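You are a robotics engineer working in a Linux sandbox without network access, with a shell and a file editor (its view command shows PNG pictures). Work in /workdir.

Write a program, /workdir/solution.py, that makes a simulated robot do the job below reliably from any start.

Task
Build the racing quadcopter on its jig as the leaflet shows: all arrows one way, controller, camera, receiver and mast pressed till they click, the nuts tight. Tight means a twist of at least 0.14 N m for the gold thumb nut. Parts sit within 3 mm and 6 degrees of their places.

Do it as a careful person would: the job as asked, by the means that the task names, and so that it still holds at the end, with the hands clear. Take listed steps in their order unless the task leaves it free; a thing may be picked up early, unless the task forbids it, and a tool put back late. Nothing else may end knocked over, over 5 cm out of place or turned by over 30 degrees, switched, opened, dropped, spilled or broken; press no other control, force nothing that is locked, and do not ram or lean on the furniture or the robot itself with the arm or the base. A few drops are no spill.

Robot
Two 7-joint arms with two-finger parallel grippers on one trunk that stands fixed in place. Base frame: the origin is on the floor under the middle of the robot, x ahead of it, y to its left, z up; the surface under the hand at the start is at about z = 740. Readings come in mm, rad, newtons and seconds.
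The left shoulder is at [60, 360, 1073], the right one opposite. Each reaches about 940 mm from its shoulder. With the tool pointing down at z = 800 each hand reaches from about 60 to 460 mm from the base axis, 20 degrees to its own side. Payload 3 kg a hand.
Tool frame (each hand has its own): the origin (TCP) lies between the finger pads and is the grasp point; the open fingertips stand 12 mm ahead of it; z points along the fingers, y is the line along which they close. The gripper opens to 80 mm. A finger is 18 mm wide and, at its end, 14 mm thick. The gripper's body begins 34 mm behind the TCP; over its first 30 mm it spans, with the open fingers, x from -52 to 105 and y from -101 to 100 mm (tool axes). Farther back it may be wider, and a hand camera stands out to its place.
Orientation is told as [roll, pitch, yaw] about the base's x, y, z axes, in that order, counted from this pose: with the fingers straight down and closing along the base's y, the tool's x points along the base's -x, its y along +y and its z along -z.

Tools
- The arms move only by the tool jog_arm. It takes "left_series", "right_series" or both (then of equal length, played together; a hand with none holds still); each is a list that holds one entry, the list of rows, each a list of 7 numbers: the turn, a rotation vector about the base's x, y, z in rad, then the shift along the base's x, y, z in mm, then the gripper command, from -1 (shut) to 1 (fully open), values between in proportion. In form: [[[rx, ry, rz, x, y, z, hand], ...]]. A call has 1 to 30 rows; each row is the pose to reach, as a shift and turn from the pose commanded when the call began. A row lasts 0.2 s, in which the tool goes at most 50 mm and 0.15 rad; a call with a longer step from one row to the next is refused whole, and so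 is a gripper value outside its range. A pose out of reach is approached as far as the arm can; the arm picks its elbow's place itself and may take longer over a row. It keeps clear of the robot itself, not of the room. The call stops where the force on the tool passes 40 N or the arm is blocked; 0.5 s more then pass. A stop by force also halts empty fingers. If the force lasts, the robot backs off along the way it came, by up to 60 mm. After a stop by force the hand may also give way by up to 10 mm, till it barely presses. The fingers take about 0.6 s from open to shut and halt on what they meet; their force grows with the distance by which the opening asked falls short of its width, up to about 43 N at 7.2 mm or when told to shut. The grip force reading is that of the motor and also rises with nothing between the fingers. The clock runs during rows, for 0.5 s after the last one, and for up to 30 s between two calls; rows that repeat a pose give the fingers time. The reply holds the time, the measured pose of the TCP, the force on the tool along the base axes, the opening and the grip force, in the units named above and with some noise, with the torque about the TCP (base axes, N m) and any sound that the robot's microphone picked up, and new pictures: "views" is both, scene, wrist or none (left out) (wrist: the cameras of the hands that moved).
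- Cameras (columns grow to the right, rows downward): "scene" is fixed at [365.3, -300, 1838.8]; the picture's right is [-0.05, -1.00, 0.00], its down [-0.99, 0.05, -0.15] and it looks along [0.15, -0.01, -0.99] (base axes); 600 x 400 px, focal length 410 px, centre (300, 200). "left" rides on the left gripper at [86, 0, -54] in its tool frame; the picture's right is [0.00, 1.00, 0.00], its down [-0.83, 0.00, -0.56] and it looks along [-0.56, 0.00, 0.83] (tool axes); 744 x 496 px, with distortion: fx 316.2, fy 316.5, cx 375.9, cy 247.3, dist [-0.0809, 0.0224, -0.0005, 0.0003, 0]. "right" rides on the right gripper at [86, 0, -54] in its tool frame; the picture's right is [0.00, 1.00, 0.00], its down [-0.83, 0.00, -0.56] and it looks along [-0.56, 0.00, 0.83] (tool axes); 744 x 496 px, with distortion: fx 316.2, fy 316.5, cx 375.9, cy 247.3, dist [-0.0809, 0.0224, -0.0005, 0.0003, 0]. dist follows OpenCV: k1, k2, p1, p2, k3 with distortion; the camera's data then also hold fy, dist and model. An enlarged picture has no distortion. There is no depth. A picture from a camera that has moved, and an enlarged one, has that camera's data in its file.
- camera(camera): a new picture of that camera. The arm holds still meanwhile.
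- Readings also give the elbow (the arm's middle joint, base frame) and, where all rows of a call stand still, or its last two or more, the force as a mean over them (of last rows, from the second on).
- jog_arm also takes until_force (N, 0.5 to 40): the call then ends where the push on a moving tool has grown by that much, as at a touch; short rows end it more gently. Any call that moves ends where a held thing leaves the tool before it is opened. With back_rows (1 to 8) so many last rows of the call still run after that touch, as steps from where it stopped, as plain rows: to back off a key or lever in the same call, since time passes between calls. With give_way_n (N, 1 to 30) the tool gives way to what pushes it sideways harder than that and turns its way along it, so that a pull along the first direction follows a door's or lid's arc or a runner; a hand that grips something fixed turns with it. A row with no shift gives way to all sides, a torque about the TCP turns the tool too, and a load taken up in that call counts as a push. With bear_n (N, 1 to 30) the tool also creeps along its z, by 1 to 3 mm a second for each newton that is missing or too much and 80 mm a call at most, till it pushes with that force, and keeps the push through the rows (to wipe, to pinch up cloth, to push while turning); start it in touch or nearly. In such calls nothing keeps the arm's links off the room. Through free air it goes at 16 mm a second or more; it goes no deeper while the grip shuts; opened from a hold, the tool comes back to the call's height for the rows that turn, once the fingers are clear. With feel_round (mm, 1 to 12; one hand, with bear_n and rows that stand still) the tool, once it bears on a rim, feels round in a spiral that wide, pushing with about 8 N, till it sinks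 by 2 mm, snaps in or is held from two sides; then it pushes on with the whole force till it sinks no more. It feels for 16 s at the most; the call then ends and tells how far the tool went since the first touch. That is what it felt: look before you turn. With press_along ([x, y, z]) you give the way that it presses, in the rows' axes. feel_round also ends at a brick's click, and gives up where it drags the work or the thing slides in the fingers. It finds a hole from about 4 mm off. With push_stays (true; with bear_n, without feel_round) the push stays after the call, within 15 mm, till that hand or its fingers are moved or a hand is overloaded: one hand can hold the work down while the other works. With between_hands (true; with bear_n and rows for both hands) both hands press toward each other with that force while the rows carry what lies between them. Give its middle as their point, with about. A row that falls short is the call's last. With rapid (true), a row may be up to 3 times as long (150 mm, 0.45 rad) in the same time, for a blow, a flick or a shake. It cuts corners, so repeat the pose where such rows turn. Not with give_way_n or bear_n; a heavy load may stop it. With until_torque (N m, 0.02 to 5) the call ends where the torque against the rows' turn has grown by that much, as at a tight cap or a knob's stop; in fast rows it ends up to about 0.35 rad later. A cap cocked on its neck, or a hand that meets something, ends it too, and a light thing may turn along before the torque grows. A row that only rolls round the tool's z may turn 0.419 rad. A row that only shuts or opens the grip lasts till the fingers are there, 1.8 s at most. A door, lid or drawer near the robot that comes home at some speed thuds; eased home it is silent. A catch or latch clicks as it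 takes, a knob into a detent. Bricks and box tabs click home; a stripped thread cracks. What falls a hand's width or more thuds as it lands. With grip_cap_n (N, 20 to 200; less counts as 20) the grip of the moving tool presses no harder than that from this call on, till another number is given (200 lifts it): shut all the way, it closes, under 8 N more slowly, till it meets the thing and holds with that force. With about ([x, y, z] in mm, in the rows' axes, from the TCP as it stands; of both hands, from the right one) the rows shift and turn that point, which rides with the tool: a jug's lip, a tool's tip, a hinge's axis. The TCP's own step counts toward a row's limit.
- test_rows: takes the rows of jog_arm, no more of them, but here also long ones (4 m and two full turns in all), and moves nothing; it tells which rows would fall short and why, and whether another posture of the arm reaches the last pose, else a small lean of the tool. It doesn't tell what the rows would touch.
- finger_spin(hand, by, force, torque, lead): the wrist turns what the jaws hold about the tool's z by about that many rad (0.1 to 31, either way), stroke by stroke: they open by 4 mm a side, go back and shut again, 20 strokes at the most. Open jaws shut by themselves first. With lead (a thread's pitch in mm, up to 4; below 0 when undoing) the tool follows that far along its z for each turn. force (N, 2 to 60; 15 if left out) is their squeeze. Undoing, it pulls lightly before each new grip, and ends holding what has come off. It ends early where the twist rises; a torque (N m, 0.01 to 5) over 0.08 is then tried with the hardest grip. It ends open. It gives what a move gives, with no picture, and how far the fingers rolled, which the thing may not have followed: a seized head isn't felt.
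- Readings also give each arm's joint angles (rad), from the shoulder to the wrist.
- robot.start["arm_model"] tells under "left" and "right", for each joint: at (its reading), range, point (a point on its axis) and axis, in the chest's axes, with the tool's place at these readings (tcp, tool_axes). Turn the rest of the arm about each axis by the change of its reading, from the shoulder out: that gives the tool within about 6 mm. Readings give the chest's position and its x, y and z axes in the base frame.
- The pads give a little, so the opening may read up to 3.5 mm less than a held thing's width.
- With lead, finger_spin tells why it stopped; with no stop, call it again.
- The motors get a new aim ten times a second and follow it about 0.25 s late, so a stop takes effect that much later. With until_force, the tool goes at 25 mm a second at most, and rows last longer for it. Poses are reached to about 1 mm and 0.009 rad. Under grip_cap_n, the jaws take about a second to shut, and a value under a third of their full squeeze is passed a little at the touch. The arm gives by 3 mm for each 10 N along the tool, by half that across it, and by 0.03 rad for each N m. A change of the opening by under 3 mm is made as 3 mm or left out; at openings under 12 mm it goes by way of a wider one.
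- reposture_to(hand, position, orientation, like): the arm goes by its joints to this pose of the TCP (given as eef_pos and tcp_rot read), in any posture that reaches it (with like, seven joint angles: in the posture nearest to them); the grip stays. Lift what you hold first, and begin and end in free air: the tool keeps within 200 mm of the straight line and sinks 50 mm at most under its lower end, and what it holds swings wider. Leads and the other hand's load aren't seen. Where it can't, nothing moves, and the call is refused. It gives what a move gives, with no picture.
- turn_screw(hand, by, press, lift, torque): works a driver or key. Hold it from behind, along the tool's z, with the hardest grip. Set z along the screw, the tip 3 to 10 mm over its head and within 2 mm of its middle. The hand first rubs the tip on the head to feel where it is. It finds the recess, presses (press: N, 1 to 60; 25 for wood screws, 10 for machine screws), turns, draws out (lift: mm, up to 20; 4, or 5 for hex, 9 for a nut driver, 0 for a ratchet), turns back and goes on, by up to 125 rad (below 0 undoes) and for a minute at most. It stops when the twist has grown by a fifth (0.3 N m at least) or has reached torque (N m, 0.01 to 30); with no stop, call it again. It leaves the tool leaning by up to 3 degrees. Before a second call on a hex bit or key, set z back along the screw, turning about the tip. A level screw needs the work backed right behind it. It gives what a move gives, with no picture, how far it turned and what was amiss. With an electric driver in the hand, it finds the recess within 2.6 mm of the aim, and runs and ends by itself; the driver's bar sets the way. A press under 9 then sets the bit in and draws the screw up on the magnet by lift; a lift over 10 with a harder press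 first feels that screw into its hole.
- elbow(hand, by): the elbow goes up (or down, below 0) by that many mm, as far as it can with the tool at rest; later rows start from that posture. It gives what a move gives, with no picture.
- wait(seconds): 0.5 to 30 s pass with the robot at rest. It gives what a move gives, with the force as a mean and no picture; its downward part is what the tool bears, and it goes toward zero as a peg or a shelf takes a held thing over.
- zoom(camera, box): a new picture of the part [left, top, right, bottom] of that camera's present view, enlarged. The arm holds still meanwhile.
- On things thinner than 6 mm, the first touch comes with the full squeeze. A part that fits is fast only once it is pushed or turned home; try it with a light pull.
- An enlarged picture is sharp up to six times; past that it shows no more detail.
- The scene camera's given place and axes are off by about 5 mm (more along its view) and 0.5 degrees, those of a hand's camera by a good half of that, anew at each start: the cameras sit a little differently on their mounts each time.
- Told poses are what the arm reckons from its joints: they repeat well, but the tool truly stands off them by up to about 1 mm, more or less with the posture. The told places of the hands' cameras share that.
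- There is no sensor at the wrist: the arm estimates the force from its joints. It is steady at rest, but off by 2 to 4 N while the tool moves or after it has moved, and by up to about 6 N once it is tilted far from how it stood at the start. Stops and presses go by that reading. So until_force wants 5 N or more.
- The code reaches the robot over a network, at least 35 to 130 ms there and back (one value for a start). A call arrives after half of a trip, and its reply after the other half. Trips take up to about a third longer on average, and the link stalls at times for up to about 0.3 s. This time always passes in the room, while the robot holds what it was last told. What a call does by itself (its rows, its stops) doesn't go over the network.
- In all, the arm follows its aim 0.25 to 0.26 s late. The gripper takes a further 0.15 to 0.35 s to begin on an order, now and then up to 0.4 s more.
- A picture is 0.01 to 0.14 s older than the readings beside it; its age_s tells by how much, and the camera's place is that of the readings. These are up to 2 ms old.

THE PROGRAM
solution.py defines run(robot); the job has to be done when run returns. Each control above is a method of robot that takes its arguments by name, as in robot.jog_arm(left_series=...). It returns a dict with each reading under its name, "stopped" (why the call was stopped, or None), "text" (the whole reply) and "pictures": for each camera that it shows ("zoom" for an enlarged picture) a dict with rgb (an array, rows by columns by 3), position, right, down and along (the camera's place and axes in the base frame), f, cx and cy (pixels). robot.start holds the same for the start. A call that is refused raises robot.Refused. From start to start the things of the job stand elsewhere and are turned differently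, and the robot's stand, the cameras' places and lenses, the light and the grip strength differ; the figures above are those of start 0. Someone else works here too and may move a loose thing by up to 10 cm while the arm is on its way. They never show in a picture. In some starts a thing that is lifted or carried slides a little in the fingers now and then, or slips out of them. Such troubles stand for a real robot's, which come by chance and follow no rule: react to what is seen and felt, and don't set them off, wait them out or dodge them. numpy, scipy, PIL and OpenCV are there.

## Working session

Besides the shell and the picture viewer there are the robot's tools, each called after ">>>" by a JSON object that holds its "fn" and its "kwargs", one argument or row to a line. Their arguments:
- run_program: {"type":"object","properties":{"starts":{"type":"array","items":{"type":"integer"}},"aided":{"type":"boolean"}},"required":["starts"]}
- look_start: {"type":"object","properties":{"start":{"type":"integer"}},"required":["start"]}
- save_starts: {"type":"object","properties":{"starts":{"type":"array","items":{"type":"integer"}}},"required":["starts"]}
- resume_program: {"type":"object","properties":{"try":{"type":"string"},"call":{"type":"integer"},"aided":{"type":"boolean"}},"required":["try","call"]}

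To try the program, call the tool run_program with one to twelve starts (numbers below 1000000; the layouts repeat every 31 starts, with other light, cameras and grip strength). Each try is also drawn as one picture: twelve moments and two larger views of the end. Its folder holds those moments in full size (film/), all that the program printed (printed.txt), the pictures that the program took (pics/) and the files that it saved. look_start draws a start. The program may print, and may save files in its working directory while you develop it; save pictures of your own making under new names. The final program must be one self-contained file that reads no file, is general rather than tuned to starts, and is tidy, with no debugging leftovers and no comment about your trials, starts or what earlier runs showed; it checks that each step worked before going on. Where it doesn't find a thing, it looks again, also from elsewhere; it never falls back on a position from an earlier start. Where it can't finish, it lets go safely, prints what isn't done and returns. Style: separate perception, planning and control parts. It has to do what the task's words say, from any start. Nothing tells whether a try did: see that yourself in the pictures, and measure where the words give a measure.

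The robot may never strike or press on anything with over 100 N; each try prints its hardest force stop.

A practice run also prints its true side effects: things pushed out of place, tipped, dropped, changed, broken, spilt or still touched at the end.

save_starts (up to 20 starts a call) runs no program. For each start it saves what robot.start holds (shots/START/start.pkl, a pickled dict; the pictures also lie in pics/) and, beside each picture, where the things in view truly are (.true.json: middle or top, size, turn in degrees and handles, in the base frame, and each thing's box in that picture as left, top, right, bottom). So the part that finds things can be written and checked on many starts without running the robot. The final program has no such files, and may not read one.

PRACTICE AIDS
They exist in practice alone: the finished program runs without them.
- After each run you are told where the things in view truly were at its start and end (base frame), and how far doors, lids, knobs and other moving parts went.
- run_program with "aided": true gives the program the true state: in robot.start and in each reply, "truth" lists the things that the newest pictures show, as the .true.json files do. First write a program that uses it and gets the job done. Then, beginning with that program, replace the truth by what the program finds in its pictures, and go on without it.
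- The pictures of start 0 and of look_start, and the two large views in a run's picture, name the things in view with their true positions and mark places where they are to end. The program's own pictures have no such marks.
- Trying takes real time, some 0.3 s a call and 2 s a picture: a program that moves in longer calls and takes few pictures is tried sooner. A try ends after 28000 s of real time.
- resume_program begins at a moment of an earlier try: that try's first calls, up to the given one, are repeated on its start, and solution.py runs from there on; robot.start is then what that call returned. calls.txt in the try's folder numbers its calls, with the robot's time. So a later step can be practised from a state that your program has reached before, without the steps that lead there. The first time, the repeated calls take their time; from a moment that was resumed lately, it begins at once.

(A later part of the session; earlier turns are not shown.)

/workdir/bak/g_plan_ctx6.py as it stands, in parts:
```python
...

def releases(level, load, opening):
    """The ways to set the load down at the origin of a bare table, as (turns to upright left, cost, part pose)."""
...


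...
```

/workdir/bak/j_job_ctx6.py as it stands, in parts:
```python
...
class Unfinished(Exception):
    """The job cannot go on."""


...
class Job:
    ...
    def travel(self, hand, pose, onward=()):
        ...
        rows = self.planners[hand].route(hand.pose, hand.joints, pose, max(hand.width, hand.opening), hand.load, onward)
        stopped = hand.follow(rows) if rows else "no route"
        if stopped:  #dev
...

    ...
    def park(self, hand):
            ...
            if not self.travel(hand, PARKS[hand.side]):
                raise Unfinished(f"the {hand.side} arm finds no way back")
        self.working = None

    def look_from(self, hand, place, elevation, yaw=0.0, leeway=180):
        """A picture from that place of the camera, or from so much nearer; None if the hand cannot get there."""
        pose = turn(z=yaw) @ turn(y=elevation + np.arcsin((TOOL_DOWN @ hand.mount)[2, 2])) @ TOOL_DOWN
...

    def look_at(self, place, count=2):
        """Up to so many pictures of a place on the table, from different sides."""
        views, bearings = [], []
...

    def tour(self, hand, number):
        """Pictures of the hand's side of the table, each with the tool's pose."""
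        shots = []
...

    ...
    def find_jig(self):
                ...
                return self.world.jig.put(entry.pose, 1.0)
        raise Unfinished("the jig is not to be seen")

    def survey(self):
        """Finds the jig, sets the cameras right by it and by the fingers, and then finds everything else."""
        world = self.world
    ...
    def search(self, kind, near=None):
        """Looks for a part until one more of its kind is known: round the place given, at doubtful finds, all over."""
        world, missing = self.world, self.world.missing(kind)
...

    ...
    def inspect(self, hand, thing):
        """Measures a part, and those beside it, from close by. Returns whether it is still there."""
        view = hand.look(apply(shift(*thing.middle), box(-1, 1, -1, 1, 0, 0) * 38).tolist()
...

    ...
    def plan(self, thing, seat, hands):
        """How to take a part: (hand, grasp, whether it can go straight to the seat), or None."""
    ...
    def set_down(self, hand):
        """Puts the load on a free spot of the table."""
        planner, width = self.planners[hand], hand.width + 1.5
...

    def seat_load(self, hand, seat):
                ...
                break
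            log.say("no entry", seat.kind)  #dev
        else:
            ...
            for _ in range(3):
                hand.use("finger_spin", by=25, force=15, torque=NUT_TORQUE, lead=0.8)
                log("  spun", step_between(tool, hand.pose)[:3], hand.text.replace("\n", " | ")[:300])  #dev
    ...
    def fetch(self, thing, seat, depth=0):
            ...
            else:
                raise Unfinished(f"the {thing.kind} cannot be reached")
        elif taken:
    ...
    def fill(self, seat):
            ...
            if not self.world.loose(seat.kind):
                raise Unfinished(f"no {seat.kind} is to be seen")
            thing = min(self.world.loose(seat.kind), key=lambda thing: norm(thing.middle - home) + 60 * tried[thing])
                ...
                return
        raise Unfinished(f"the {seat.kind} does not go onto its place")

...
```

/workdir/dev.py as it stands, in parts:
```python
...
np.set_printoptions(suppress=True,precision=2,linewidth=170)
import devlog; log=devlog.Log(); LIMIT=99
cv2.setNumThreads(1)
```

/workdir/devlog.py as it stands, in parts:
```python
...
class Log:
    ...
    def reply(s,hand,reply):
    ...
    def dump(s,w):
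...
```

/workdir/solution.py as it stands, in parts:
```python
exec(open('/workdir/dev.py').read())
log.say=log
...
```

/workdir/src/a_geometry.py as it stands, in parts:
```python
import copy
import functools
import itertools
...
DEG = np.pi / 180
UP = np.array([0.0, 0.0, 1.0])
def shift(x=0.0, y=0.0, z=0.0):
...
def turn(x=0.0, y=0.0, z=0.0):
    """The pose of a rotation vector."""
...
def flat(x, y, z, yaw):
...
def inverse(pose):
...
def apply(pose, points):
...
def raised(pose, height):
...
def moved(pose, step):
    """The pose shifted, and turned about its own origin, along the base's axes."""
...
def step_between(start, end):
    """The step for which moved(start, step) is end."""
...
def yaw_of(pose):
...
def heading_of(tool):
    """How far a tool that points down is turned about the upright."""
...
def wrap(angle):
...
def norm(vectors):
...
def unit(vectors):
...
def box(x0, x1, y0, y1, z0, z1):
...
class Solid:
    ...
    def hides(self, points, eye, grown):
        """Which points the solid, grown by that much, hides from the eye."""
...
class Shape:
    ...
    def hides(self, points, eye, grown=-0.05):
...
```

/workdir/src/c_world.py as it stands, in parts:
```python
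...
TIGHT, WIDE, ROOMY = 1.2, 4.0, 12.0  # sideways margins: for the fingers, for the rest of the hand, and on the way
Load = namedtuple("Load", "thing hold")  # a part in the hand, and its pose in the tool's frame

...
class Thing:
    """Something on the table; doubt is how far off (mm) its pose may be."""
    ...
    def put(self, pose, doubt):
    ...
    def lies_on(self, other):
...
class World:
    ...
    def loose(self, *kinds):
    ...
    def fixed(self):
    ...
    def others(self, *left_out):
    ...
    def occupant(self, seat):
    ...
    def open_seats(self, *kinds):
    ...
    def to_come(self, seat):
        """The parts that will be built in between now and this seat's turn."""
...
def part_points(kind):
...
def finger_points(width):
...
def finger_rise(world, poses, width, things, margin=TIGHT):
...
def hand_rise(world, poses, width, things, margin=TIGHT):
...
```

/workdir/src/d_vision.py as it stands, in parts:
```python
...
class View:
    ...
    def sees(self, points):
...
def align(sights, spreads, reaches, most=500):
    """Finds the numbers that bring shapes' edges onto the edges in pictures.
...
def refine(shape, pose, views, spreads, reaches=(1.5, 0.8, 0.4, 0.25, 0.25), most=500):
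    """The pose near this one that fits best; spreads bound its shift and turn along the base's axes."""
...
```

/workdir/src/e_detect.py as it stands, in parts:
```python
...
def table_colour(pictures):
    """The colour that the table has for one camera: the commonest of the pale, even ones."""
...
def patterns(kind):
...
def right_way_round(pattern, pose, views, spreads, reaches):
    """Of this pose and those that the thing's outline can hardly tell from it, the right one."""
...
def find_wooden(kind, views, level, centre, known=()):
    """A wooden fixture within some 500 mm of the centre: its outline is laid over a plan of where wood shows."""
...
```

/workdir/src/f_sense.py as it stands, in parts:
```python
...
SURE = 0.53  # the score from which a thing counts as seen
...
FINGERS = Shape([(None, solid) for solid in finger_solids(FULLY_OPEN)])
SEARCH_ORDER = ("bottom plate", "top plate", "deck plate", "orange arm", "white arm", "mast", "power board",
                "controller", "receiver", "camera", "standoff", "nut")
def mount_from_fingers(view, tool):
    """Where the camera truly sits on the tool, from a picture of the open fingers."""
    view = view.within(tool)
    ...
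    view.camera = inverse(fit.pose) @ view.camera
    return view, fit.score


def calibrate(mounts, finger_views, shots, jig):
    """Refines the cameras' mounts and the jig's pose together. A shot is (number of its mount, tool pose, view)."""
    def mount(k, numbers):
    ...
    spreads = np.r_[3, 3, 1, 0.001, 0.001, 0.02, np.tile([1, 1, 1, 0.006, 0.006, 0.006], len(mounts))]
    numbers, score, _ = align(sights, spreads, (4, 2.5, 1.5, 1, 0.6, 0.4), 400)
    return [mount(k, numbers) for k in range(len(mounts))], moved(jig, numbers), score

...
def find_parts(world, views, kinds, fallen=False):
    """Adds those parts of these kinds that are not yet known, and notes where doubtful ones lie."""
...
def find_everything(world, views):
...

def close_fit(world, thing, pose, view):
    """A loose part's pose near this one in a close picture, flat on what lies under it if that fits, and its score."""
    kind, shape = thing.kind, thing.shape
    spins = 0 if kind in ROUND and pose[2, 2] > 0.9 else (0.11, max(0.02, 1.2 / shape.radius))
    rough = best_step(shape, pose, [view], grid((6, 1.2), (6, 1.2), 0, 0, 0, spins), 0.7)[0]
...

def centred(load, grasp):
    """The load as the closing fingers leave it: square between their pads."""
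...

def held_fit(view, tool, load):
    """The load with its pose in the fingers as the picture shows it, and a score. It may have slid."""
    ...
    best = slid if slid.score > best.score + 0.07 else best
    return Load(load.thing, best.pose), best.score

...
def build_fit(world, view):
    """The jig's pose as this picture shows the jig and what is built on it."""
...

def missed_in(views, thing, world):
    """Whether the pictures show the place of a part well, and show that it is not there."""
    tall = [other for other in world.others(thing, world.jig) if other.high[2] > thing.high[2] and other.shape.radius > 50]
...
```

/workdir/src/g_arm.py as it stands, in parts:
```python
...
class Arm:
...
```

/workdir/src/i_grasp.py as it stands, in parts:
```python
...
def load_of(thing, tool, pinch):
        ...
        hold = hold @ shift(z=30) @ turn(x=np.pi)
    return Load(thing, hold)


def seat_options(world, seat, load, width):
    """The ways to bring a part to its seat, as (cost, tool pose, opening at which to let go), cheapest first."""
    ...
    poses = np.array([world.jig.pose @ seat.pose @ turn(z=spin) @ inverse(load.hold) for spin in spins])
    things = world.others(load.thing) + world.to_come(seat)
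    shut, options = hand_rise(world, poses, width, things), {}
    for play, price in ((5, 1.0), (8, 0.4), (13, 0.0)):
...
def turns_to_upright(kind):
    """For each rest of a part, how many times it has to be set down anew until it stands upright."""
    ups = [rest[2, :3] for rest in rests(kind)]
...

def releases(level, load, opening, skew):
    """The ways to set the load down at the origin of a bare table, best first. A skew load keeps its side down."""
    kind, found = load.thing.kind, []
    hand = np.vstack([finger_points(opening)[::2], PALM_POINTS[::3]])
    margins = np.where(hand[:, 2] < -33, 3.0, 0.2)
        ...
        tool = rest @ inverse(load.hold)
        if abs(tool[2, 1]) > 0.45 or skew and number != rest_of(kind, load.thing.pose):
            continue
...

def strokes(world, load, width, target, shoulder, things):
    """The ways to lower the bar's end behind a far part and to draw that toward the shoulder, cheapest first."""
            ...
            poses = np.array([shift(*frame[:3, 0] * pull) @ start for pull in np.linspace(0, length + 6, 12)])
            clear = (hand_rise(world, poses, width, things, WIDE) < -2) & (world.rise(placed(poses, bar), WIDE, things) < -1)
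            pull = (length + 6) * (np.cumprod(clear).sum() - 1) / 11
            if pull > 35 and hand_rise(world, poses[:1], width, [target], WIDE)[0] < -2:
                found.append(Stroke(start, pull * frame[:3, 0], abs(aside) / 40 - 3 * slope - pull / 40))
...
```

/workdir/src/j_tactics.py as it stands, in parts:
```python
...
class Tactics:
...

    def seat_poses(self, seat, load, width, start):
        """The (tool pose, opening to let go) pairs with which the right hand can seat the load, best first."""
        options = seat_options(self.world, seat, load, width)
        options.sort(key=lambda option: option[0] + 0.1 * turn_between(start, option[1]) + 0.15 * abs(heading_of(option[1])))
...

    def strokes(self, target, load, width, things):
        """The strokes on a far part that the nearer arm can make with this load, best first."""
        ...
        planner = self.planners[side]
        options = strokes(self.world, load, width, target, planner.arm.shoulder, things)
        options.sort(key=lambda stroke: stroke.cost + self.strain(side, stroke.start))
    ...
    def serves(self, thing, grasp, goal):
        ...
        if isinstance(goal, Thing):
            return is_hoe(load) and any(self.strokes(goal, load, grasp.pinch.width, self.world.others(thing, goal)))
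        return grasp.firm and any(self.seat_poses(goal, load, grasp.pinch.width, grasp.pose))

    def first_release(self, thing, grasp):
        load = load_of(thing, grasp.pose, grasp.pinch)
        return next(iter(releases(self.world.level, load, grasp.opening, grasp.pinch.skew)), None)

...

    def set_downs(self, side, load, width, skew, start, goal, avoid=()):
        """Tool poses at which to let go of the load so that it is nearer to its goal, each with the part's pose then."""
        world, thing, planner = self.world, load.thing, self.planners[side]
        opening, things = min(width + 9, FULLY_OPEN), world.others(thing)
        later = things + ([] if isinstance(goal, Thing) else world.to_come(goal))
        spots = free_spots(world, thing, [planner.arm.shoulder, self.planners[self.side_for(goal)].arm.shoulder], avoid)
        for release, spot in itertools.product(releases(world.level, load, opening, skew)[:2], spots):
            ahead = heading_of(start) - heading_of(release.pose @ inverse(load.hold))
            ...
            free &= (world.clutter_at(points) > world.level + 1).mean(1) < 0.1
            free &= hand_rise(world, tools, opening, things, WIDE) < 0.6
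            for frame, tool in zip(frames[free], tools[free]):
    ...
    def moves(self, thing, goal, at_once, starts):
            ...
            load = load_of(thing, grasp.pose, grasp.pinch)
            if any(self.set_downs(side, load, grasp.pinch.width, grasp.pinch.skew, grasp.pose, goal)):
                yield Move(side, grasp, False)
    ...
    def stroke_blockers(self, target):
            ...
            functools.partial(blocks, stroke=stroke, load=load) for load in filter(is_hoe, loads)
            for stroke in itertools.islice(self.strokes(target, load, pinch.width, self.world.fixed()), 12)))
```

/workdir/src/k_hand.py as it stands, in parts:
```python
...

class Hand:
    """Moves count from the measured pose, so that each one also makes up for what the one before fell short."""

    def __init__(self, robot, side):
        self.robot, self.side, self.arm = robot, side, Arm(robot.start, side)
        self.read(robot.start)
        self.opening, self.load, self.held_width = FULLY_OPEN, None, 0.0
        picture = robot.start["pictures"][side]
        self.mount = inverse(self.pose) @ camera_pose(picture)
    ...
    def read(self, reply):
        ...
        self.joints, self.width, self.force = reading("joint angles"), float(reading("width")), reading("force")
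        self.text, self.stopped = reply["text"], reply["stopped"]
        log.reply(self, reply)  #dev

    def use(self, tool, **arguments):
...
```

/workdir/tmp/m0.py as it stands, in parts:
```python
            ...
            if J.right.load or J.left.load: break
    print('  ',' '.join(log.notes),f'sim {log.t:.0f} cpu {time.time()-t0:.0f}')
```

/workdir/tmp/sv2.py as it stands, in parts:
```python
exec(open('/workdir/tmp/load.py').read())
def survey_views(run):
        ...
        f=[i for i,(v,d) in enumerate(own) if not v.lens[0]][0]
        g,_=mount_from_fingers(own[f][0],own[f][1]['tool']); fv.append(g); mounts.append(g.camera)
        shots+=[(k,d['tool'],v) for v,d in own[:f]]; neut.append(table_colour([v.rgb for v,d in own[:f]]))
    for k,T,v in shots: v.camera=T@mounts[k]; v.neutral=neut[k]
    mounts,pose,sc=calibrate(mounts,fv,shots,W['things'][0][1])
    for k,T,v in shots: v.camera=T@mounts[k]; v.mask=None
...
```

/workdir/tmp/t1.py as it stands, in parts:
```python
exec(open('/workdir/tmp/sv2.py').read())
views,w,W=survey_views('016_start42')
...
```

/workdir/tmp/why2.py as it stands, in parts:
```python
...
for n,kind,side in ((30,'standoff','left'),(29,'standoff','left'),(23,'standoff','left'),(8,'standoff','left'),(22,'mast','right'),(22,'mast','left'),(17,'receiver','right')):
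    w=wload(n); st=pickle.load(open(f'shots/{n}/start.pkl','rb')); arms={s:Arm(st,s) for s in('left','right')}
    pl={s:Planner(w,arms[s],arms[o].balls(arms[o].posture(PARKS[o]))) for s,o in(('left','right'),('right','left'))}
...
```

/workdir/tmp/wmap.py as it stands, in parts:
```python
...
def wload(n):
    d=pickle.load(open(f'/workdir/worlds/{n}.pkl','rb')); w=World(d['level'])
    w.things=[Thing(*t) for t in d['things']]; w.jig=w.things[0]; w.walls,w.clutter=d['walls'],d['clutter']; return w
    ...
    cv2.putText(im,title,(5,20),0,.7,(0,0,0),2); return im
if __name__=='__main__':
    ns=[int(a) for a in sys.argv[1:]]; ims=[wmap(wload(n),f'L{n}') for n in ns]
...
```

```bash
cd /workdir/src && python3 - <<'EOF'
s=open('c_world.py').read()
s=s.replace('''Load = namedtuple("Load", "thing hold")  # a part in the hand, and its pose in the tool's frame''',
'''Load = namedtuple("Load", "thing hold pinch")  # a part in the hand, its pose in the tool's frame, and where it is held''')
open('c_world.py','w').write(s)
s=open('i_grasp.py').read()
s=s.replace("    return Load(thing, hold)","    return Load(thing, hold, pinch)")
s=s.replace("def releases(level, load, opening, skew):","def releases(level, load, opening):").replace("or skew and number != rest_of","or load.pinch.skew and number != rest_of")
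s=s.replace("def seat_options(world, seat, load, width):","def seat_options(world, seat, load):").replace("""    things = world.others(load.thing) + world.to_come(seat)
""","""    things, width = world.others(load.thing) + world.to_come(seat), load.pinch.width
""")
s=s.replace("def strokes(world, load, width, target, shoulder, things):","def strokes(world, load, target, shoulder, things):").replace("hand_rise(world, poses, width, things, WIDE) < -2","hand_rise(world, poses, load.pinch.width, things, WIDE) < -2").replace("hand_rise(world, poses[:1], width, [target], WIDE)","hand_rise(world, poses[:1], load.pinch.width, [target], WIDE)")
s=s.replace("def releases(level, load, opening):","def opening_for(load):\n    return min(load.pinch.width + 9, FULLY_OPEN)\n\n\ndef releases(level, load):").replace("finger_points(opening)[::2]","finger_points(opening_for(load))[::2]")
open('i_grasp.py','w').write(s)
s=open('j_tactics.py').read()
for a,b in [("def seat_poses(self, seat, load, width, start)","def seat_poses(self, seat, load, start)"),("seat_options(self.world, seat, load, width)","seat_options(self.world, seat, load)"),
("def strokes(self, target, load, width, things)","def strokes(self, target, load, things)"),("strokes(self.world, load, width, target,","strokes(self.world, load, target,"),
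("self.strokes(goal, load, grasp.pinch.width, ","self.strokes(goal, load, "),("self.seat_poses(goal, load, grasp.pinch.width, grasp.pose)","self.seat_poses(goal, load, grasp.pose)"),
("releases(self.world.level, load, grasp.opening, grasp.pinch.skew)","releases(self.world.level, load)"),
("def set_downs(self, side, load, width, skew, start, goal, avoid=())","def set_downs(self, side, load, start, goal, avoid=())"),
("opening, things = min(width + 9, FULLY_OPEN), world.others(thing)","things = world.others(thing)"),("releases(world.level, load, opening, skew)","releases(world.level, load)"),
("hand_rise(world, tools, opening, things, WIDE)","hand_rise(world, tools, opening_for(load), things, WIDE)"),
("self.set_downs(side, load, grasp.pinch.width, grasp.pinch.skew, grasp.pose, goal)","self.set_downs(side, load, grasp.pose, goal)"),
("self.strokes(target, load, pinch.width, self.world.fixed())","self.strokes(target, load, self.world.fixed())")]:
    assert a in s,a; s=s.replace(a,b)
open('j_tactics.py','w').write(s)

s=open('f_sense.py').read()
i=s.index('def centred('); j=s.index('def held_fit(')
s=s[:i]+s[j:]
s=s.replace("return Load(load.thing, best.pose), best.score","return load._replace(hold=best.pose), best.score")
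s=s.replace('''def missed_in(''','''def is_seated(world, seat, view):
    """Whether the picture shows a part on this seat, the right way round."""
    shape = SHAPES[seat.kind]
    home = build_fit(world, view.behind([(shape, world.jig.pose @ seat.pose)])).pose @ seat.pose
    bounds, reaches = [1.5, 1.5, 0.7, 0.02, 0.02, 0.04], (1.2, 0.7, 0.4, 0.3)
    fit = refine(shape, home, [view], bounds, (2,) + reaches)
    off = step_between(home, right_way_round(patterns(seat.kind)[0], fit.pose, [view], bounds, reaches))
    log("  seated?", seat.kind, round(fit.score, 2), off * [1, 1, 1, 57, 57, 57])  #dev
    return fit.score > 0.45 and norm(off[:3]) < 2.5 and norm(off[3:5 if seat.kind in ROUND else 6]) < 5 * DEG


def missed_in(''')
open('f_sense.py','w').write(s)

s=open('k_hand.py').read()
s=s.replace('''class Hand:
''','''class Dropped(Exception):
    """The part has left the fingers."""


class Hand:
''')
s=s.replace('''        self.read(robot.start)
        self.opening, self.load, self.held_width = FULLY_OPEN, None, 0.0
''','''        self.opening, self.load, self.least_width, self.sounds = FULLY_OPEN, None, 0.0, ""
        self.read(robot.start)
''')
s=s.replace('''        self.text, self.stopped = reply["text"], reply["stopped"]
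        log.reply(self, reply)  #dev
''','''        self.stopped, self.sounds = reply["stopped"], self.sounds + str(reply.get("heard") or "")
        log.reply(self, reply)  #dev
        if self.load and self.width < self.least_width:
            raise Dropped
''')
open('k_hand.py','w').write(s)
EOF
cat > l_rig.py <<'EOF'
# =====================================================================================
# Control, part 2: moving the arms about, and looking for things
# =====================================================================================

STATIONS = {  # for each round of looking: the camera's place from the jig, how steeply it looks down, and its turn
    "right": [[(-220, -230, 80, 0), (30, -240, 65, 0), (10, 0, 65, 0), (-220, 30, 80, 0)],
              [(-280, -120, 88, 0), (-100, -240, 75, -35), (90, -230, 58, -20), (-90, 60, 75, 20)]],
    "left": [[(-220, 390, 80, 0), (-110, 220, 68, 0), (10, 400, 65, 0)],
             [(-270, 280, 88, 0), (-100, 430, 75, -25), (70, 330, 58, 0)]]}


class Unfinished(Exception):
    """The job cannot go on."""


class Rig:
    """The two arms. One works while the other one is parked, and an empty hand travels open."""

    def __init__(self, robot, world):
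        self.hands = {side: Hand(robot, side) for side in PARKS}
        left, right = (hand.arm for hand in self.hands.values())
        self.planners = {"left": Planner(world, left, right), "right": Planner(world, right, left)}
        self.working = None

    def lift_clear(self, hand, least=0.0):
        planner = self.planners[hand.side]
        heights = [planner.hover(hand.pose, width, hand.load, least)[2, 3] - hand.pose[2, 3]
                   for width in ([hand.width] if hand.load else [hand.width, (hand.width + FULLY_OPEN) / 2, FULLY_OPEN])]
        if max(heights) > 0.5:
            hand.go(raised(hand.pose, max(heights)))

    def travel(self, hand, pose, onward=()):
        """Takes the hand to a pose in free air, from which it can go onward. Returns whether it got there."""
        if self.working not in (None, hand):
            self.park()
        self.working = hand
        self.lift_clear(hand)
        hand.opening = hand.opening if hand.load else FULLY_OPEN
        if abs(hand.joints[2]) > 0.3:
            hand.use("elbow", by=200)
        rows = self.planners[hand.side].route(hand.pose, hand.joints, pose, max(hand.width, hand.opening), hand.load, onward)
        stopped = rows and hand.follow(rows)
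        if stopped or not rows:  #dev
            log.say("travel", hand.side, stopped or "no route", hand.pose[:3, 3].round(), pose[:3, 3].round())  #dev
        if stopped:
            hand.hold_still(3)
        return bool(rows) and not stopped

    def park(self):
        hand = self.working
        for _ in range(3):
            if self.working is None or self.travel(hand, PARKS[hand.side]):
                self.working = None
                return
            hand.go(raised(hand.pose, 40))
        raise Unfinished(f"the {hand.side} arm finds no way back")


class Scout:
    """Takes pictures, and keeps the world up to date with them."""

    def __init__(self, rig, world):
        self.rig, self.world = rig, world

    def look_from(self, hand, place, elevation, yaw=0.0, leeway=180):
        """A picture from that place of the camera, or from so much nearer; None if the hand cannot get there."""
        planner, back = self.rig.planners[hand.side], unit((hand.arm.shoulder - place) * [1, 1, 0])
        pose = turn(z=yaw) @ turn(y=elevation + np.arcsin((TOOL_DOWN @ hand.mount)[2, 2])) @ TOOL_DOWN
        for distance in range(0, leeway + 1, 20):
            pose[:3, 3] = place + distance * back - pose[:3, :3] @ hand.mount[:3, 3]
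            if hand.arm.stretch(pose) < EASY_STRETCH and planner.reaches(pose):
                if planner.headroom([pose], FULLY_OPEN, None)[0] < 0 and self.rig.travel(hand, pose):
                    hand.hold_still()
                    return hand.look()
        return None

    def look_at(self, place, count=2):
        """Up to so many pictures of a place on the table, from different sides."""
        views, bearings = [], []
        tall = [thing for thing in self.world.things
                if thing.high[2] > place[2] + 35 and norm((thing.middle - place)[:2]) > thing.shape.radius / 2]
        for hand in sorted(self.rig.hands.values(),
                           key=lambda hand: norm((place - hand.arm.shoulder)[:2]) - 150 * (hand is self.rig.working)):
            ahead = np.arctan2(*(place - hand.arm.shoulder)[1::-1])
            for elevation, aside in itertools.product((68, 56, 44), (-20, 20, 0, -50, 50)):
                bearing = ahead + aside * DEG
                eye = place - apply(turn(z=bearing) @ turn(y=elevation * DEG), (250, 0, 0))
                hidden = any(thing.shape.hides(apply(inverse(thing.pose), [place + 15 * UP]), apply(inverse(thing.pose), eye), 8)[0]
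                             for thing in tall)
                if len(views) < count and not hidden and all(abs(bearing - other) > 0.3 for other in bearings):
                    view = self.look_from(hand, eye, elevation * DEG, bearing, 0)
                    views, bearings = (views + [view], bearings + [bearing]) if view else (views, bearings)
            if views:
                break
        return views

    def tour(self, hand, number):
        """Pictures of the hand's side of the table, each with the tool's pose."""
        shots = []
        for x, y, elevation, yaw in STATIONS[hand.side][number]:
            view = self.look_from(hand, self.world.jig.middle + [x, y, 330], elevation * DEG, yaw * DEG)
            shots += [(hand.pose, view)] if view else []
        return shots

    def find_jig(self):
        world, hand, views = self.world, self.rig.hands["right"], []
        ahead = hand.arm.shoulder * [1, 1, 0] + [440, 140, world.level + 340]
        world.jig = Thing("jig", shift(*ahead[:2] + [150, 0], world.level), 1.0)
        for y in (0, 170, -130):
            views += filter(None, [self.look_from(hand, ahead + [0, y, 0], 65 * DEG)])
            entry = find_wooden("jig", views, world.level, world.jig.middle)
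            log("jig", entry.pose[:3, 3], entry.score)  #dev
            if entry.score > 0.55:
                world.jig.put(entry.pose, 1.0)
                return world.things.append(world.jig)
        raise Unfinished("the jig is not to be seen")

    def survey(self):
        """Finds the jig, sets the cameras right by it and by the fingers, and then finds everything else."""
        world, hands, shots, finger_views = self.world, list(self.rig.hands.values()), [], []
        for hand in hands:
            hand.go(PARKS[hand.side])
        self.find_jig()
        for number, hand in enumerate(hands):
            own = self.tour(hand, 0)
            finger_views.append(mount_from_fingers(hand.look(apply(hand.pose, FINGERS.corners * 1.1)), hand.pose))
            hand.mount, hand.neutral = finger_views[-1].camera, table_colour([view.rgb for _, view in own])
            shots += [(number, tool, view) for tool, view in own]
        views = [view for _, _, view in shots]

        def remount():
            for number, tool, view in shots:
                view.camera, view.neutral, view.mask = tool @ hands[number].mount, hands[number].neutral, None

        remount()
        pose = find_wooden("jig", views, world.level, world.jig.middle).pose
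        (hands[0].mount, hands[1].mount), pose = calibrate([hand.mount for hand in hands], finger_views, shots, pose)
        world.jig.put(flat(*pose[:3, 3], yaw_of(pose)), 0.3)
        world.level = pose[2, 3]
        remount()
        find_everything(world, views)
        log("missing", KIT - Counter(thing.kind for thing in world.things), [(t.kind, t.middle.round()) for t in world.things if t.kind not in KIT], world.walls)  #dev
        for kind in self.missing_kinds():
            self.follow_hints(kind, 1)
        if self.missing_kinds():
            self.look_around(1)
        log.dump(world)  #dev

    def missing_kinds(self):
        return [kind for kind in SEARCH_ORDER if self.world.missing(kind)]

    def look_around(self, number):
        hands = sorted(self.rig.hands.values(), key=lambda hand: hand is not self.rig.working)
        self.take_stock([view for hand in hands for _, view in self.tour(hand, number)])

    def follow_hints(self, kind, wanted):
        """Takes a closer look at doubtful finds of a kind, as long as so many of it are missing."""
        for _ in range(3):
            hint = max((hint for hint in self.world.hints if hint.kind == kind), key=lambda hint: hint.score, default=None)
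            if hint and self.world.missing(kind) >= wanted:
                self.take_stock(self.look_at(apply(hint.pose, SHAPES[kind].middle)))
                self.world.hints = [other for other in self.world.hints if norm(other.pose[:3, 3] - hint.pose[:3, 3]) > 40]

    def search(self, kind, near=None):
        """Looks for a part until one more of its kind is known: round the place given, at doubtful finds, all over."""
        missing = self.world.missing(kind)
        if near is not None:
            self.take_stock(self.look_at(near))
        for number in (1, 0):
            self.follow_hints(kind, missing)
            if self.world.missing(kind) >= missing:
                self.look_around(number)
        self.follow_hints(kind, missing)

    def take_stock(self, views):
        """Forgets the parts that are no longer where they were, and looks for all that are missing."""
        gone = [thing for thing in self.world.loose() if missed_in(views, thing, self.world)]
        self.world.things = self.world.others(*gone)
        log("stock", "gone", [thing.kind for thing in gone], "missing", self.missing_kinds())  #dev
        find_parts(self.world, views, self.missing_kinds(), fallen=True)

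    def find_again(self, thing, near):
        log("find again", thing.kind, near.round())  #dev
        self.world.things = self.world.others(thing)
        self.search(thing.kind, near)

    def inspect(self, hand, thing):
        """Measures a part, and those beside it, from close by. Returns whether it is still there."""
        hand.hold_still()
        view = hand.look(np.vstack([thing.middle + box(-38, 38, -38, 38, 0, 0), apply(thing.pose, thing.shape.corners * 1.15)]))
        pose, score = close_fit(self.world, thing, view)
        log("inspect", thing.kind, round(score, 2), step_between(thing.pose, pose) * [1, 1, 1, 57, 57, 57])  #dev
        if score < SURE:
            return False
        thing.put(pose, 0.4)
        for other in self.world.loose():
            if other.doubt > 1 and norm(other.middle - thing.middle) < 60 + other.shape.radius:
                if view.sees(apply(other.pose, other.shape.points)).mean() > 0.7:
                    pose, score = close_fit(self.world, other, view)
                    if score > SURE + 0.1:
                        other.put(pose, 0.8)
        return True

    def measure_load(self, hand, view=None):
        """Measures how the part lies in the fingers, and returns whether that is much as it was thought to be."""
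        load = hand.load
        if load.pinch.skew:
            return True
        view = view or hand.look(apply(hand.pose @ load.hold, load.thing.shape.corners * 1.3))
        measured, score = held_fit(view, hand.pose, load)
        hand.load = measured if score > 0.35 else load
        points = part_points(load.thing.kind)
        return norm(apply(hand.load.hold, points) - apply(load.hold, points)).max() < 3 + load.thing.shape.radius / 25

    def finds_seated(self, hand, seat):
        """Whether a part shows on its seat, from where the hand is or else from farther off."""
        home = self.world.jig.pose @ seat.pose
        hand.hold_still()
        view = hand.look(apply(home, np.vstack([SHAPES[seat.kind].corners * 1.15, box(-35, 35, -35, 35, 0, 0)])))
        return is_seated(self.world, seat, view) or any(
            is_seated(self.world, seat, view) for view in self.look_at(apply(home, SHAPES[seat.kind].middle)))
EOF
cat > m_job.py <<'EOF'
# =====================================================================================
# Control, part 3: handling one part
# =====================================================================================

NUT_TORQUE, NUT_LEAD = 0.22, 0.8
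STANDS_PROUD = {None: 1.7, "click": 3.0, "thread": 6.0}  # how high over its seat a part may come to rest, by fastening
NUDGES = [(0, 0, 0), (0, 0, 0), (0.4, 0.3, 0.015), (-0.4, -0.3, -0.015), (-0.3, 0.4, 0)]  # for each try at a seat


class Handler:
    def __init__(self, rig, scout, tactics):
        self.rig, self.scout, self.tactics, self.world = rig, scout, tactics, scout.world

    def approach(self, thing, goal, at_once):
        """Brings a hand to where it sees the part from close by, and returns it; None if there is no way to take it."""
        starts = {side: hand.pose for side, hand in self.rig.hands.items()}
        for side, grasp, _ in itertools.islice(self.tactics.moves(thing, goal, at_once, starts), 6):
            viewpoint = self.rig.planners[side].viewpoint(grasp.pose)
            if self.rig.travel(self.rig.hands[side], viewpoint, leg(viewpoint, grasp.pose)):
                return self.rig.hands[side]
        return None

    def take(self, hand, thing, goal, at_once):
        """Picks up the part in front of the hand. Returns the move that it made, or None if the hand is still empty."""
        if not self.scout.inspect(hand, thing):
            log.say("not there", thing.kind, thing.middle.round())  #dev
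            return self.scout.find_again(thing, thing.middle)
        for move in itertools.islice(self.tactics.moves(thing, goal, at_once, {hand.side: hand.pose}), 6):
            above = self.rig.planners[hand.side].hover(move.grasp.pose, FULLY_OPEN, None)
            if self.rig.travel(hand, above, leg(above, move.grasp.pose)):
                log("take", thing.kind, hand.side, "direct" if move.direct else "skew" if move.grasp.pinch.skew else "relay", np.round(move.grasp.pinch.point), round(move.grasp.cost, 2), move.grasp.pose[:3, 3], round(np.arcsin(move.grasp.pose[2, 0]) / DEG), round(heading_of(move.grasp.pose) / DEG), round(hand.arm.stretch(move.grasp.pose)))  #dev
                if self.pinch(hand, thing, move.grasp):
                    hand.creep(raised(hand.pose, 12), 4)
                    self.rig.lift_clear(hand, 20)
                    self.scout.measure_load(hand)
                    return move
                hand.go(raised(hand.pose, above[2, 3] - hand.pose[2, 3]))
                return self.scout.take_stock([hand.look()])
        return None

    def pinch(self, hand, thing, grasp):
        """Lowers the fingers round the part and shuts them. Returns whether they hold it."""
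        height, pinch = grasp.pose[2, 3], grasp.pinch
        feel = "plate" in thing.kind and finger_rise(self.world, grasp.pose[None], grasp.opening, self.world.others(thing))[0] > -1.5
        hand.grip(grasp.opening)
        if hand.touch(raised(grasp.pose, 3), 5, 9, 0) or hand.touch(raised(grasp.pose, -4 * feel), 1.0, 5, height + 1.5):
            if hand.pose[2, 3] > height + 2:
                log.say("bumped", thing.kind, (hand.pose - grasp.pose)[:3, 3])  #dev
                return False
            hand.creep(raised(hand.pose, 1.1), 2)
        elif feel:
            hand.creep(grasp.pose, 2)
        load = load_of(thing, hand.pose, pinch)
        hand.grip(0.0)
        log("gripped", hand.width, round(pinch.width, 1))  #dev
        if not (7 if pinch.skew else max(1, pinch.width - 4.5)) < hand.width < pinch.width + 2.5 + 6 * pinch.skew:
            log.say("missed", thing.kind, hand.width)  #dev
            hand.grip(grasp.opening)
            return False
        hand.load, hand.least_width = load, 7 if pinch.skew else max(1, hand.width - 4.5)
        return True

    def let_go(self, hand, opening, pose, doubt):
        thing, hand.load = hand.load.thing, None
        hand.grip(opening)
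        thing.put(pose, doubt)
        hand.creep(raised(hand.pose, 10), 4)
        self.rig.lift_clear(hand)

    def carry(self, hand, plan):
        """Takes the load above the first tool pose of a plan that the arm gets to, and returns the plan's entry.

        An entry is (tool pose, least height above it, anything else). The plan is made anew if the part slides.
        """
        for _ in range(4):
            for entry in itertools.islice(plan(), 10):
                above = self.rig.planners[hand.side].hover(entry[0], hand.width + 1.5, hand.load, entry[1])
                if self.rig.travel(hand, above, leg(above, entry[0])):
                    break
            else:
                return None
            hold = hand.load.hold
            if self.scout.measure_load(hand):
                return entry[0], entry[0] @ hold, entry[2]
        return None

    def set_down(self, hand, goal, avoid=()):
        """Puts the load on a free spot of the table."""
        thing, skew = hand.load.thing, hand.load.pinch.skew
        entry = self.carry(hand, lambda: ((tool, 10, pose) for tool, pose in self.tactics.set_downs(
            hand.side, hand.load, hand.pose, goal, avoid)))
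        if entry is None:
            raise Unfinished(f"there is no place to set the {thing.kind} down")
        tool, planned, rest = entry
        log("set down", thing.kind, rest[:3, 3], round(np.arcsin(tool[2, 0]) / DEG), round(heading_of(tool) / DEG))  #dev
        sunk = np.subtract(*(apply(pose, thing.shape.corners)[:, 2].min() for pose in (planned, tool @ hand.load.hold)))
        floor = tool[2, 3] + sunk
        if not hand.touch(raised(tool, sunk + 3), 4, 7, 0):
            hand.touch(raised(tool, sunk - 0.4), 1.2, 6, floor + 1.5)
        self.let_go(hand, opening_for(hand.load), rest, 2.0)
        if skew:
            self.scout.find_again(thing, thing.middle)

    def draw_near(self, hand, target):
        """Draws a far part toward the robot with the end of the motor arm in the hand."""
        entry = self.carry(hand, lambda: ((stroke.start, 25, stroke.pull) for stroke in self.tactics.strokes(
            target, hand.load, self.world.others(target, hand.load.thing))))
        if entry:
            _, hoe, pull = entry
            tool = hoe @ inverse(hand.load.hold)
            log("stroke", target.kind, target.middle.round(), pull.round(), round(np.arcsin(hoe[2, 0]) / DEG), round(hand.arm.stretch(tool)))  #dev
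            hand.creep(raised(tool, 15), 5)
            if hand.touch(tool, 3, 6, 0):
                tool = raised(tool, hand.pose[2, 3] - tool[2, 3] + 1.5)
            hand.creep(shift(*pull) @ tool, 6, until_force=12)
            target.put(shift(*(hand.pose - tool)[:2, 3]) @ target.pose, 10.0)
            hand.creep(shift(*-6 * unit(pull) + 12 * UP) @ hand.pose, 4)
        self.set_down(hand, self.tactics.last_seat(hand.load.thing), [target])
        if entry:
            self.scout.find_again(target, target.middle)

    def line_up(self, hand, seat, tool):
        """Measures the load and the build in one picture from just over the pins. Returns the tool's pose for the seat."""
        shape = hand.load.thing.shape
        hand.creep(raised(tool, seat.entry + 6), 5, until_force=9)
        hand.hold_still()
        corners, home = shape.corners * 1.15, self.world.jig.pose @ seat.pose
        view = hand.look(np.vstack([apply(hand.pose @ hand.load.hold, corners), apply(home, corners),
                                    apply(home, box(-35, 35, -35, 35, 0, 0))]))
        self.scout.measure_load(hand, view)
        home = build_fit(self.world, view.behind([(shape, hand.pose @ hand.load.hold)])).pose @ seat.pose
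        if seat.kind in ROUND:
            home = home @ turn(z=wrap(heading_of(hand.pose) - heading_of(home @ inverse(hand.load.hold))))
        return home @ inverse(hand.load.hold)

    def lower(self, hand, seat, tool):
        """Lowers the load over its pins, and returns whether it went down as far as it should."""
        proud = tool[2, 3] + STANDS_PROUD[seat.fastening]
        for height in (4.0, 2.2, 0.8):
            hand.creep(raised(tool, seat.entry + height), 3)
        hand.sounds = ""
        if not hand.touch(raised(tool, seat.entry - 4), 1.0, 6, proud):
            hand.touch(raised(tool, -2.5), 3, 9, proud)
        log("  down", step_between(tool, hand.pose) * [1, 1, 1, 57, 57, 57], hand.force)  #dev
        return hand.pose[2, 3] < proud

    def press_home(self, hand, tool):
        """Presses the load, harder each time, and returns whether it clicked."""
        for force in (27, 31, 34):
            if not hand.sounds:
                hand.creep(raised(tool, -14), 1.5, until_force=force)
                log("  pressed", step_between(tool, hand.pose) * [1, 1, 1, 57, 57, 57], hand.force, hand.sounds)  #dev
        return bool(hand.sounds)

    def tighten(self, hand):
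        """Runs the nut down its thread, and returns whether it is tight. If not, the fingers hold it again."""
        load, hand.load, tight = hand.load, None, False
        for _ in range(SPINS):
            hand.use("finger_spin", by=25, force=15, torque=NUT_TORQUE, lead=NUT_LEAD)
            log("  spun", hand.pose[:3, 3], hand.stopped)  #dev
            tight = "torque asked for" in (hand.stopped or "")
            if tight:
                break
        tight = tight or SPINS < 3  #dev
        if not tight:
            hand.grip(0.0)
        hand.load = load
        return tight

    def fit(self, hand, seat):
        """Brings the load over its pins, lowers it onto them and makes it fast; if that fails, sets it aside."""
        world, thing, planner = self.world, hand.load.thing, self.rig.planners[hand.side]
        for tool, opening in itertools.islice(self.tactics.seat_poses(seat, hand.load, hand.pose), 6):
            above = planner.hover(raised(tool, seat.entry), hand.width + 1.5, hand.load)
            if self.rig.travel(hand, above, leg(above, tool)):
                break
        else:
            return self.set_down(hand, seat)
        for x, y, yaw in NUDGES:
            tool = self.line_up(hand, seat, tool)
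            if hand_rise(world, tool[None], opening, world.others(thing))[0] > 2:
                log.say("slid too far", seat.kind)  #dev
                break
            if self.lower(hand, seat, moved(tool, [x, y, 0, 0, 0, yaw])):
                if seat.fastening is None or (self.press_home(hand, tool) if seat.fastening == "click" else self.tighten(hand)):
                    self.let_go(hand, opening, world.jig.pose @ seat.pose, 0.0)
                    if seat.fastening or self.scout.finds_seated(hand, seat):
                        thing.seat = seat
                        return log("SEATED", seat.kind)  #dev
                    else:
                        log.say("not seated", seat.kind)  #dev
                        self.scout.find_again(thing, thing.middle)
                    return None
            log.say("no entry", seat.kind, round(hand.pose[2, 3] - tool[2, 3], 1))  #dev
            hand.creep(raised(hand.pose, tool[2, 3] + seat.entry + 4 - hand.pose[2, 3]), 4)
        self.rig.lift_clear(hand, 10)
        return self.set_down(hand, seat)


# =====================================================================================
# Control, part 4: the order of work
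# =====================================================================================

TABLE_LEVEL = 740.0  # roughly; the jig's pictures tell it better


class Job:
    def __init__(self, robot):
        self.world = World(TABLE_LEVEL)
        log.world = self.world  #dev
        self.rig = Rig(robot, self.world)
        self.scout, self.tactics = Scout(self.rig, self.world), Tactics(self.world, self.rig.planners)
        self.handler = Handler(self.rig, self.scout, self.tactics)
        self.tidied = Counter()

    def advance(self, thing, goal, at_once, waiting=()):
        """One step toward using a part for its goal or, if not at once, toward having it ready on a free spot.

        Waiting are the parts for whose sake this is done.
        """
        cover = [other for other in self.world.loose() if other not in (thing, *waiting) and other.lies_on(thing)]
        hand = None if cover else self.handler.approach(thing, goal, at_once)
        if hand is None:
            return self.make_way(thing, cover, (*waiting, thing))
        place = thing.middle
        try:
            move = self.handler.take(hand, thing, goal, at_once)
            if move and move.direct:
                (self.handler.draw_near if isinstance(goal, Thing) else self.handler.fit)(hand, goal)
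            elif move:
                self.handler.set_down(hand, goal, waiting)
        except Dropped:
            log.say("dropped", thing.kind, hand.pose[:3, 3].round())  #dev
            hand.load = None
            self.scout.find_again(thing, np.r_[hand.pose[:2, 3], self.world.level])
        if "plate" in thing.kind and self.scout.missing_kinds():
            self.scout.take_stock(self.scout.look_at(place))
        return None

    def make_way(self, thing, cover, waiting):
        """One step toward getting at a part: moves another one aside, or draws it nearer with a motor arm."""
        tactics, hoes = self.tactics, [hoe for hoe in self.world.loose(*HOES) if hoe not in waiting]
        blockers = cover or [other for other in tactics.pinch_blockers(thing) or [] if other not in waiting]
        if not blockers and hoes:
            blockers = tactics.stroke_blockers(thing)
        log("blocked", thing.kind, thing.middle.round(), blockers and [other.kind for other in blockers])  #dev
        if blockers is None or len(waiting) > 4 or not (blockers or hoes) or set(blockers) & set(waiting):
            raise Unfinished(f"the {thing.kind} cannot be reached")
        if blockers:
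            other = min(blockers, key=lambda other: other.middle[0])
            return self.advance(other, tactics.last_seat(other), False, waiting)
        start = self.rig.hands[tactics.nearest_side(thing)].pose
        hoe = min(hoes, key=lambda hoe: norm(hoe.middle - thing.middle) + 500 * tactics.awkward(hoe)
                  - 1000 * any(tactics.direct_moves(hoe, thing, start)))
        return self.advance(hoe, thing, True, waiting)

    def tidy(self, seat):
        """Moves those parts to free spots that lie on the jig, or that would be hard to take at their turn."""
        while True:
            things = [thing for thing in self.world.loose() if self.tidied[thing.kind] < 6 + 3 * KIT[thing.kind] and (
                thing.lies_on(self.world.jig) and thing.kind != seat.kind or self.tactics.awkward(thing))]
            if not things:
                return
            thing = min(things, key=lambda thing: thing.middle[0])
            self.tidied[thing.kind] += 1
            log("tidy", thing.kind, thing.middle.round())  #dev
            self.advance(thing, self.tactics.last_seat(thing), False)

    def fill(self, seat):
        home, tried = (self.world.jig.pose @ seat.pose)[:3, 3], Counter()
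        for _ in range(14):
            self.tidy(seat)
            if not self.world.loose(seat.kind):
                self.scout.search(seat.kind)
            if not self.world.loose(seat.kind):
                raise Unfinished(f"no {seat.kind} is to be seen")
            thing = min(self.world.loose(seat.kind), key=lambda thing: norm(thing.middle - home) + 60 * tried[thing])
            tried[thing] += 1
            self.advance(thing, seat, True)
            if self.world.occupant(seat):
                return
        raise Unfinished(f"the {seat.kind} does not go onto its place")

    def withdraw(self):
        """Lowers whatever a hand still holds until it meets something, lets go, and parks the hand."""
        hand = self.rig.working
        if hand and hand.load:
            load, hand.load = hand.load, None
            hand.touch(raised(hand.pose, self.world.level - hand.pose[2, 3]), 6, 6, 0)
            hand.grip(opening_for(load))
        with contextlib.suppress(Unfinished):
            self.rig.park()


def run(robot):
    job = Job(robot)
    try:
        job.scout.survey()
        for seat in SEATS[:LIMIT]:
            job.fill(seat)
    except Unfinished as trouble:
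        print(f"Stopped: {trouble}. Not fitted: {', '.join(seat.kind for seat in job.world.open_seats())}.")
    job.withdraw()
EOF
python3 - <<'EOF'
s=open('/workdir/src/a_geometry.py').read().replace("import copy\n","import contextlib\nimport copy\n"); open('/workdir/src/a_geometry.py','w').write(s)
s=open('/workdir/src/f_sense.py').read()
for a,b in [("    return view, fit.score\n","    return view\n"),("numbers, score, _ = align(sights, spreads, (4, 2.5, 1.5, 1, 0.6, 0.4), 400)","numbers = align(sights, spreads, (4, 2.5, 1.5, 1, 0.6, 0.4), 400)[0]"),(", moved(jig, numbers), score",", moved(jig, numbers)"),
("def close_fit(world, thing, pose, view):","def close_fit(world, thing, view):"),("A loose part's pose near this one in a close picture","A loose part's pose in a close picture"),("    kind, shape = thing.kind, thing.shape\n    spins","    kind, shape, pose = thing.kind, thing.shape, thing.pose\n    spins"),
('"""Where the camera truly sits on the tool, from a picture of the open fingers."""','"""A picture of the open fingers in the tool\'s frame, its camera set to where it truly sits."""')]:
    assert a in s,a; s=s.replace(a,b)
open('/workdir/src/f_sense.py','w').write(s)
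s=open('/workdir/dev.py').read().replace("LIMIT=99","LIMIT=99; SPINS=6"); open('/workdir/dev.py','w').write(s)
s=open('/workdir/tmp/sv2.py').read().replace("g,_=mount_from","g=mount_from").replace("mounts,pose,sc=","mounts,pose="); open('/workdir/tmp/sv2.py','w').write(s)
EOF
cat > ../tmp/mock.py <<'EOF'
"""kinematic stand-in for the robot: python3 tmp/mock.py [-v] layouts"""
exec(open('/workdir/tmp/load.py').read())
V='-v' in sys.argv
class L:
    t=0; notes=[]
    def __call__(s,*a):
        if a[0]=='take' and (a[3]!='direct' or abs(a[7])>8): s.notes.append(f"{a[1].replace(' ','')[:7]}:{a[2][0]}{dict(direct='',skew='~',relay='>')[a[3]]}"+(f"{a[7]}" if abs(a[7])>8 else '')+(f"!{a[9]}" if a[9]>688 else ''))
        if a[0]=='stroke': s.notes.append(f'HOE({a[1]},{norm(a[3]):.0f},{a[4]},{a[5]})')
        if V and a[0] in('take','set down','stroke','blocked','tidy'): print(*a,flush=True)
    def say(s,*a): print('   !',*a,flush=True)
    def __getattr__(s,k): return lambda *a:None
log=L(); LIMIT=99; SPINS=6
def jog(h,steps,**o):
    p0=h.pose; h.stopped=None
    for st in steps:
        q=h.arm.track(h.joints,moved(p0,np.array(st)),40)
        if q is None or h.arm.slack(q)<-0.9: print('   ! IK fail',h.side,moved(p0,np.array(st))[:3,3]); break
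        h.joints=q; h.pose=moved(p0,np.array(st))
    log.t+=.2*len(steps)+.6; h.width=h.opening if h.opening else h.expect
def use(h,tool,**a):
    if tool=='elbow':
        q=h.arm.posture(h.pose)
        if q is not None: q[6]+=2*np.pi*round((h.joints[6]-q[6])/2/np.pi); h.joints=q
    h.stopped='torque asked for'
Hand.jog=jog; Hand.use=use
_p=Handler.pinch
def pinch(s,h,t,g): h.expect=g.pinch.width-1.5; return _p(s,h,t,g)
Handler.pinch=pinch
def inspect(s,h,t):
    t.put(t.pose,.4)
    for o in s.world.loose():
        if o.doubt>1 and norm(o.middle-t.middle)<45: o.put(o.pose,.8)
    return True
Scout.inspect=inspect; Scout.measure_load=lambda s,h,v=None:True; Scout.finds_seated=lambda *a:True; Scout.take_stock=lambda *a:None
Handler.press_home=lambda *a:True
def search(s,kind,near=None): raise Unfinished('search '+kind)
Scout.search=search
def again(s,t,near):
    if not s.look_at(near): print('   ! no view',near)
    t.put(t.pose,2)
Scout.find_again=again
class FV:
    def behind(s,b): return s
Hand.look=lambda h,a=None:FV(); build_fit=lambda w,v:Fit(w.jig.pose,1,0)
def setup(n):
    global J
    class R: start=pickle.load(open(f'shots/{n}/start.pkl','rb'))
    J=Job(R); d=pickle.load(open(f'worlds/{n}.pkl','rb')); w=J.world
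    w.things=[Thing(*t) for t in d['things']]; w.jig=w.things[0]; w.level,w.walls,w.clutter=d['level'],d['walls'],d['clutter']
    for h in J.rig.hands.values(): h.go(PARKS[h.side])
    return J
if __name__=='__main__':
  for n in [int(a) for a in sys.argv[1:] if a!='-v']:
    setup(n); t0=time.time(); log.t=0; log.notes=[]; print('==',n,flush=True)
    try:
        for seat in SEATS: J.fill(seat)
        J.withdraw()
    except Unfinished as e: print('   FAILED',e,20-len(J.world.open_seats()))
    print('  ',' '.join(log.notes),f'sim {log.t:.0f} cpu {time.time()-t0:.0f}',flush=True)
EOF
cd /workdir && export OMP_NUM_THREADS=1 OPENBLAS_NUM_THREADS=1 && (timeout 500 python3 tmp/mock.py 4 > tmp/m1.txt 2>&1 &) ; timeout 500 python3 tmp/mock.py -v 2 2>&1 | tail -50 | cut -c1-150; cat tmp/m1.txt
```

```text
tidy nut [865.  34. 746.]
blocked nut [865.  34. 746.] ['bottom plate', 'mast']
take bottom plate left relay [-9.  0.  2.] 0.43 [744.81  28.66 765.93] 0 -90 681
set down bottom plate [404.88 197.37 739.79] 0 -90
tidy nut [865.  34. 746.]
blocked nut [865.  34. 746.] ['mast']
take mast left relay [ 0.  0. 38.] 0.68 [848.25 127.75 786.04] -26 -53 680
set down mast [414.88 -35.13 739.79] -26 -53
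tidy nut [865.  34. 746.]
take nut left relay [0 0 7] 1.55 [862.97  34.41 756.23] 40 164 700
set down nut [ 479.88 -135.13  739.79] 40 164
tidy power board [ 916. -491.  744.]
blocked power board [ 916. -491.  744.] []
   ! travel left no route [ 478. -135.  782.] [ 360.  520. 1000.]
take orange arm right direct [96  0 17] 3.05 [ 492.58 -405.11  765.83] 40 94 372
stroke power board [ 916. -491.  744.] [-114.   -3.    0.] 26 690
set down orange arm [ 483.53 -436.6   739.79] 40 -149
take bottom plate right direct [0. 0. 2.] 0.35 [404.88 197.37 752.09] 0 90 579
take orange arm right direct [46.  0.  2.] 0.31 [ 425.52 -170.66  753.09] 0 108 343
take orange arm right direct [46.  0.  2.] 0.35 [ 444.24 -460.52  753.09] 0 31 329
take white arm right direct [46.  0.  2.] 0.36 [ 555.42 -448.88  753.09] 0 -91 430
take white arm right direct [46.  0.  2.] 0.85 [ 745.08 -484.37  753.09] 0 93 619
take deck plate right direct [25.  0.  2.] 2.15 [493.39  81.12 765.63] 0 0 585
take power board right relay [-4.  0.  4.] 1.61 [ 801.78 -493.24  753.09] 0 23 675
set down power board [ 551.59 -424.21  739.79] 0 23
take power board right direct [0 0 5] 0.04 [ 551.59 -424.21  753.09] 0 -67 423
take controller right direct [0 0 5] 0.05 [ 637.22 -459.67  753.09] 0 -74 510
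take receiver right relay [0 0 9] 0.68 [ 348.14 -336.04  757.38] -26 111 264
set down receiver [ 466.99 -272.45  739.79] -26 111
take receiver right direct [0 0 9] 0.0 [ 466.99 -272.45  755.79] 0 111 346
take camera right relay [ 4.  0. 14.] 1.0 [ 673.05 -566.5   753.19] 0 -81 570
set down camera [ 653.49 -404.02  749.29] 0 -81
take camera right relay [ 4.  0. 14.] 1.7 [ 660.05 -416.18  755.82] -26 99 557
set down camera [ 663.36 -412.28  739.79] 52 -51
take camera right direct [ 0.  0. 14.] 0.0 [ 663.36 -412.28  761.29] 0 39 528
take standoff right direct [ 0  0 24] 0.04 [675.7  -82.45 771.39] 0 45 595
take standoff right direct [ 0  0 24] 0.0 [488.4  -33.71 770.98] 0 9 461
take standoff right relay [ 0  0 24] 0.39 [ 350.84 -177.28  771.91] 15 -50 283
set down standoff [ 474.88 -205.13  739.79] 15 -50
take standoff right direct [ 0  0 24] 0.0 [ 474.88 -205.13  770.79] 0 -50 367
take standoff left relay [ 0  0 24] 0.0 [746.98 142.07 771.03] 0 7 640
set down standoff [459.88  24.87 739.79] 0 7
take standoff right direct [ 0  0 24] 0.0 [459.88  24.87 770.79] 0 7 477
take top plate right direct [0. 0. 2.] 0.0 [649.92  19.88 764.23] 0 90 622
take nut right direct [0 0 7] 0.58 [ 798.85 -296.34  755.14] 0 6 663
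take nut right direct [0 0 7] 0.0 [ 487.71 -356.69  754.29] 0 -7 358
take nut right direct [0 0 7] 0.0 [ 479.88 -135.13  754.29] 0 -1 404
take nut right direct [0 0 7] 0.0 [ 771.76 -375.56  754.37] 0 -22 634
take mast right direct [ 0.  0. 38.] 0.0 [414.88 -35.13 784.29] 0 7 402
   bottomp:l> mast:l>-26 nut:l>40!700 orangea:r40 HOE(power board,114,26,690) powerbo:r> receive:r>-26 camera:r> camera:r>-26 standof:r>15 standof:l> 
== 4
   ! travel right no route [628. -81. 823.] [ 380. -380.  990.]
```

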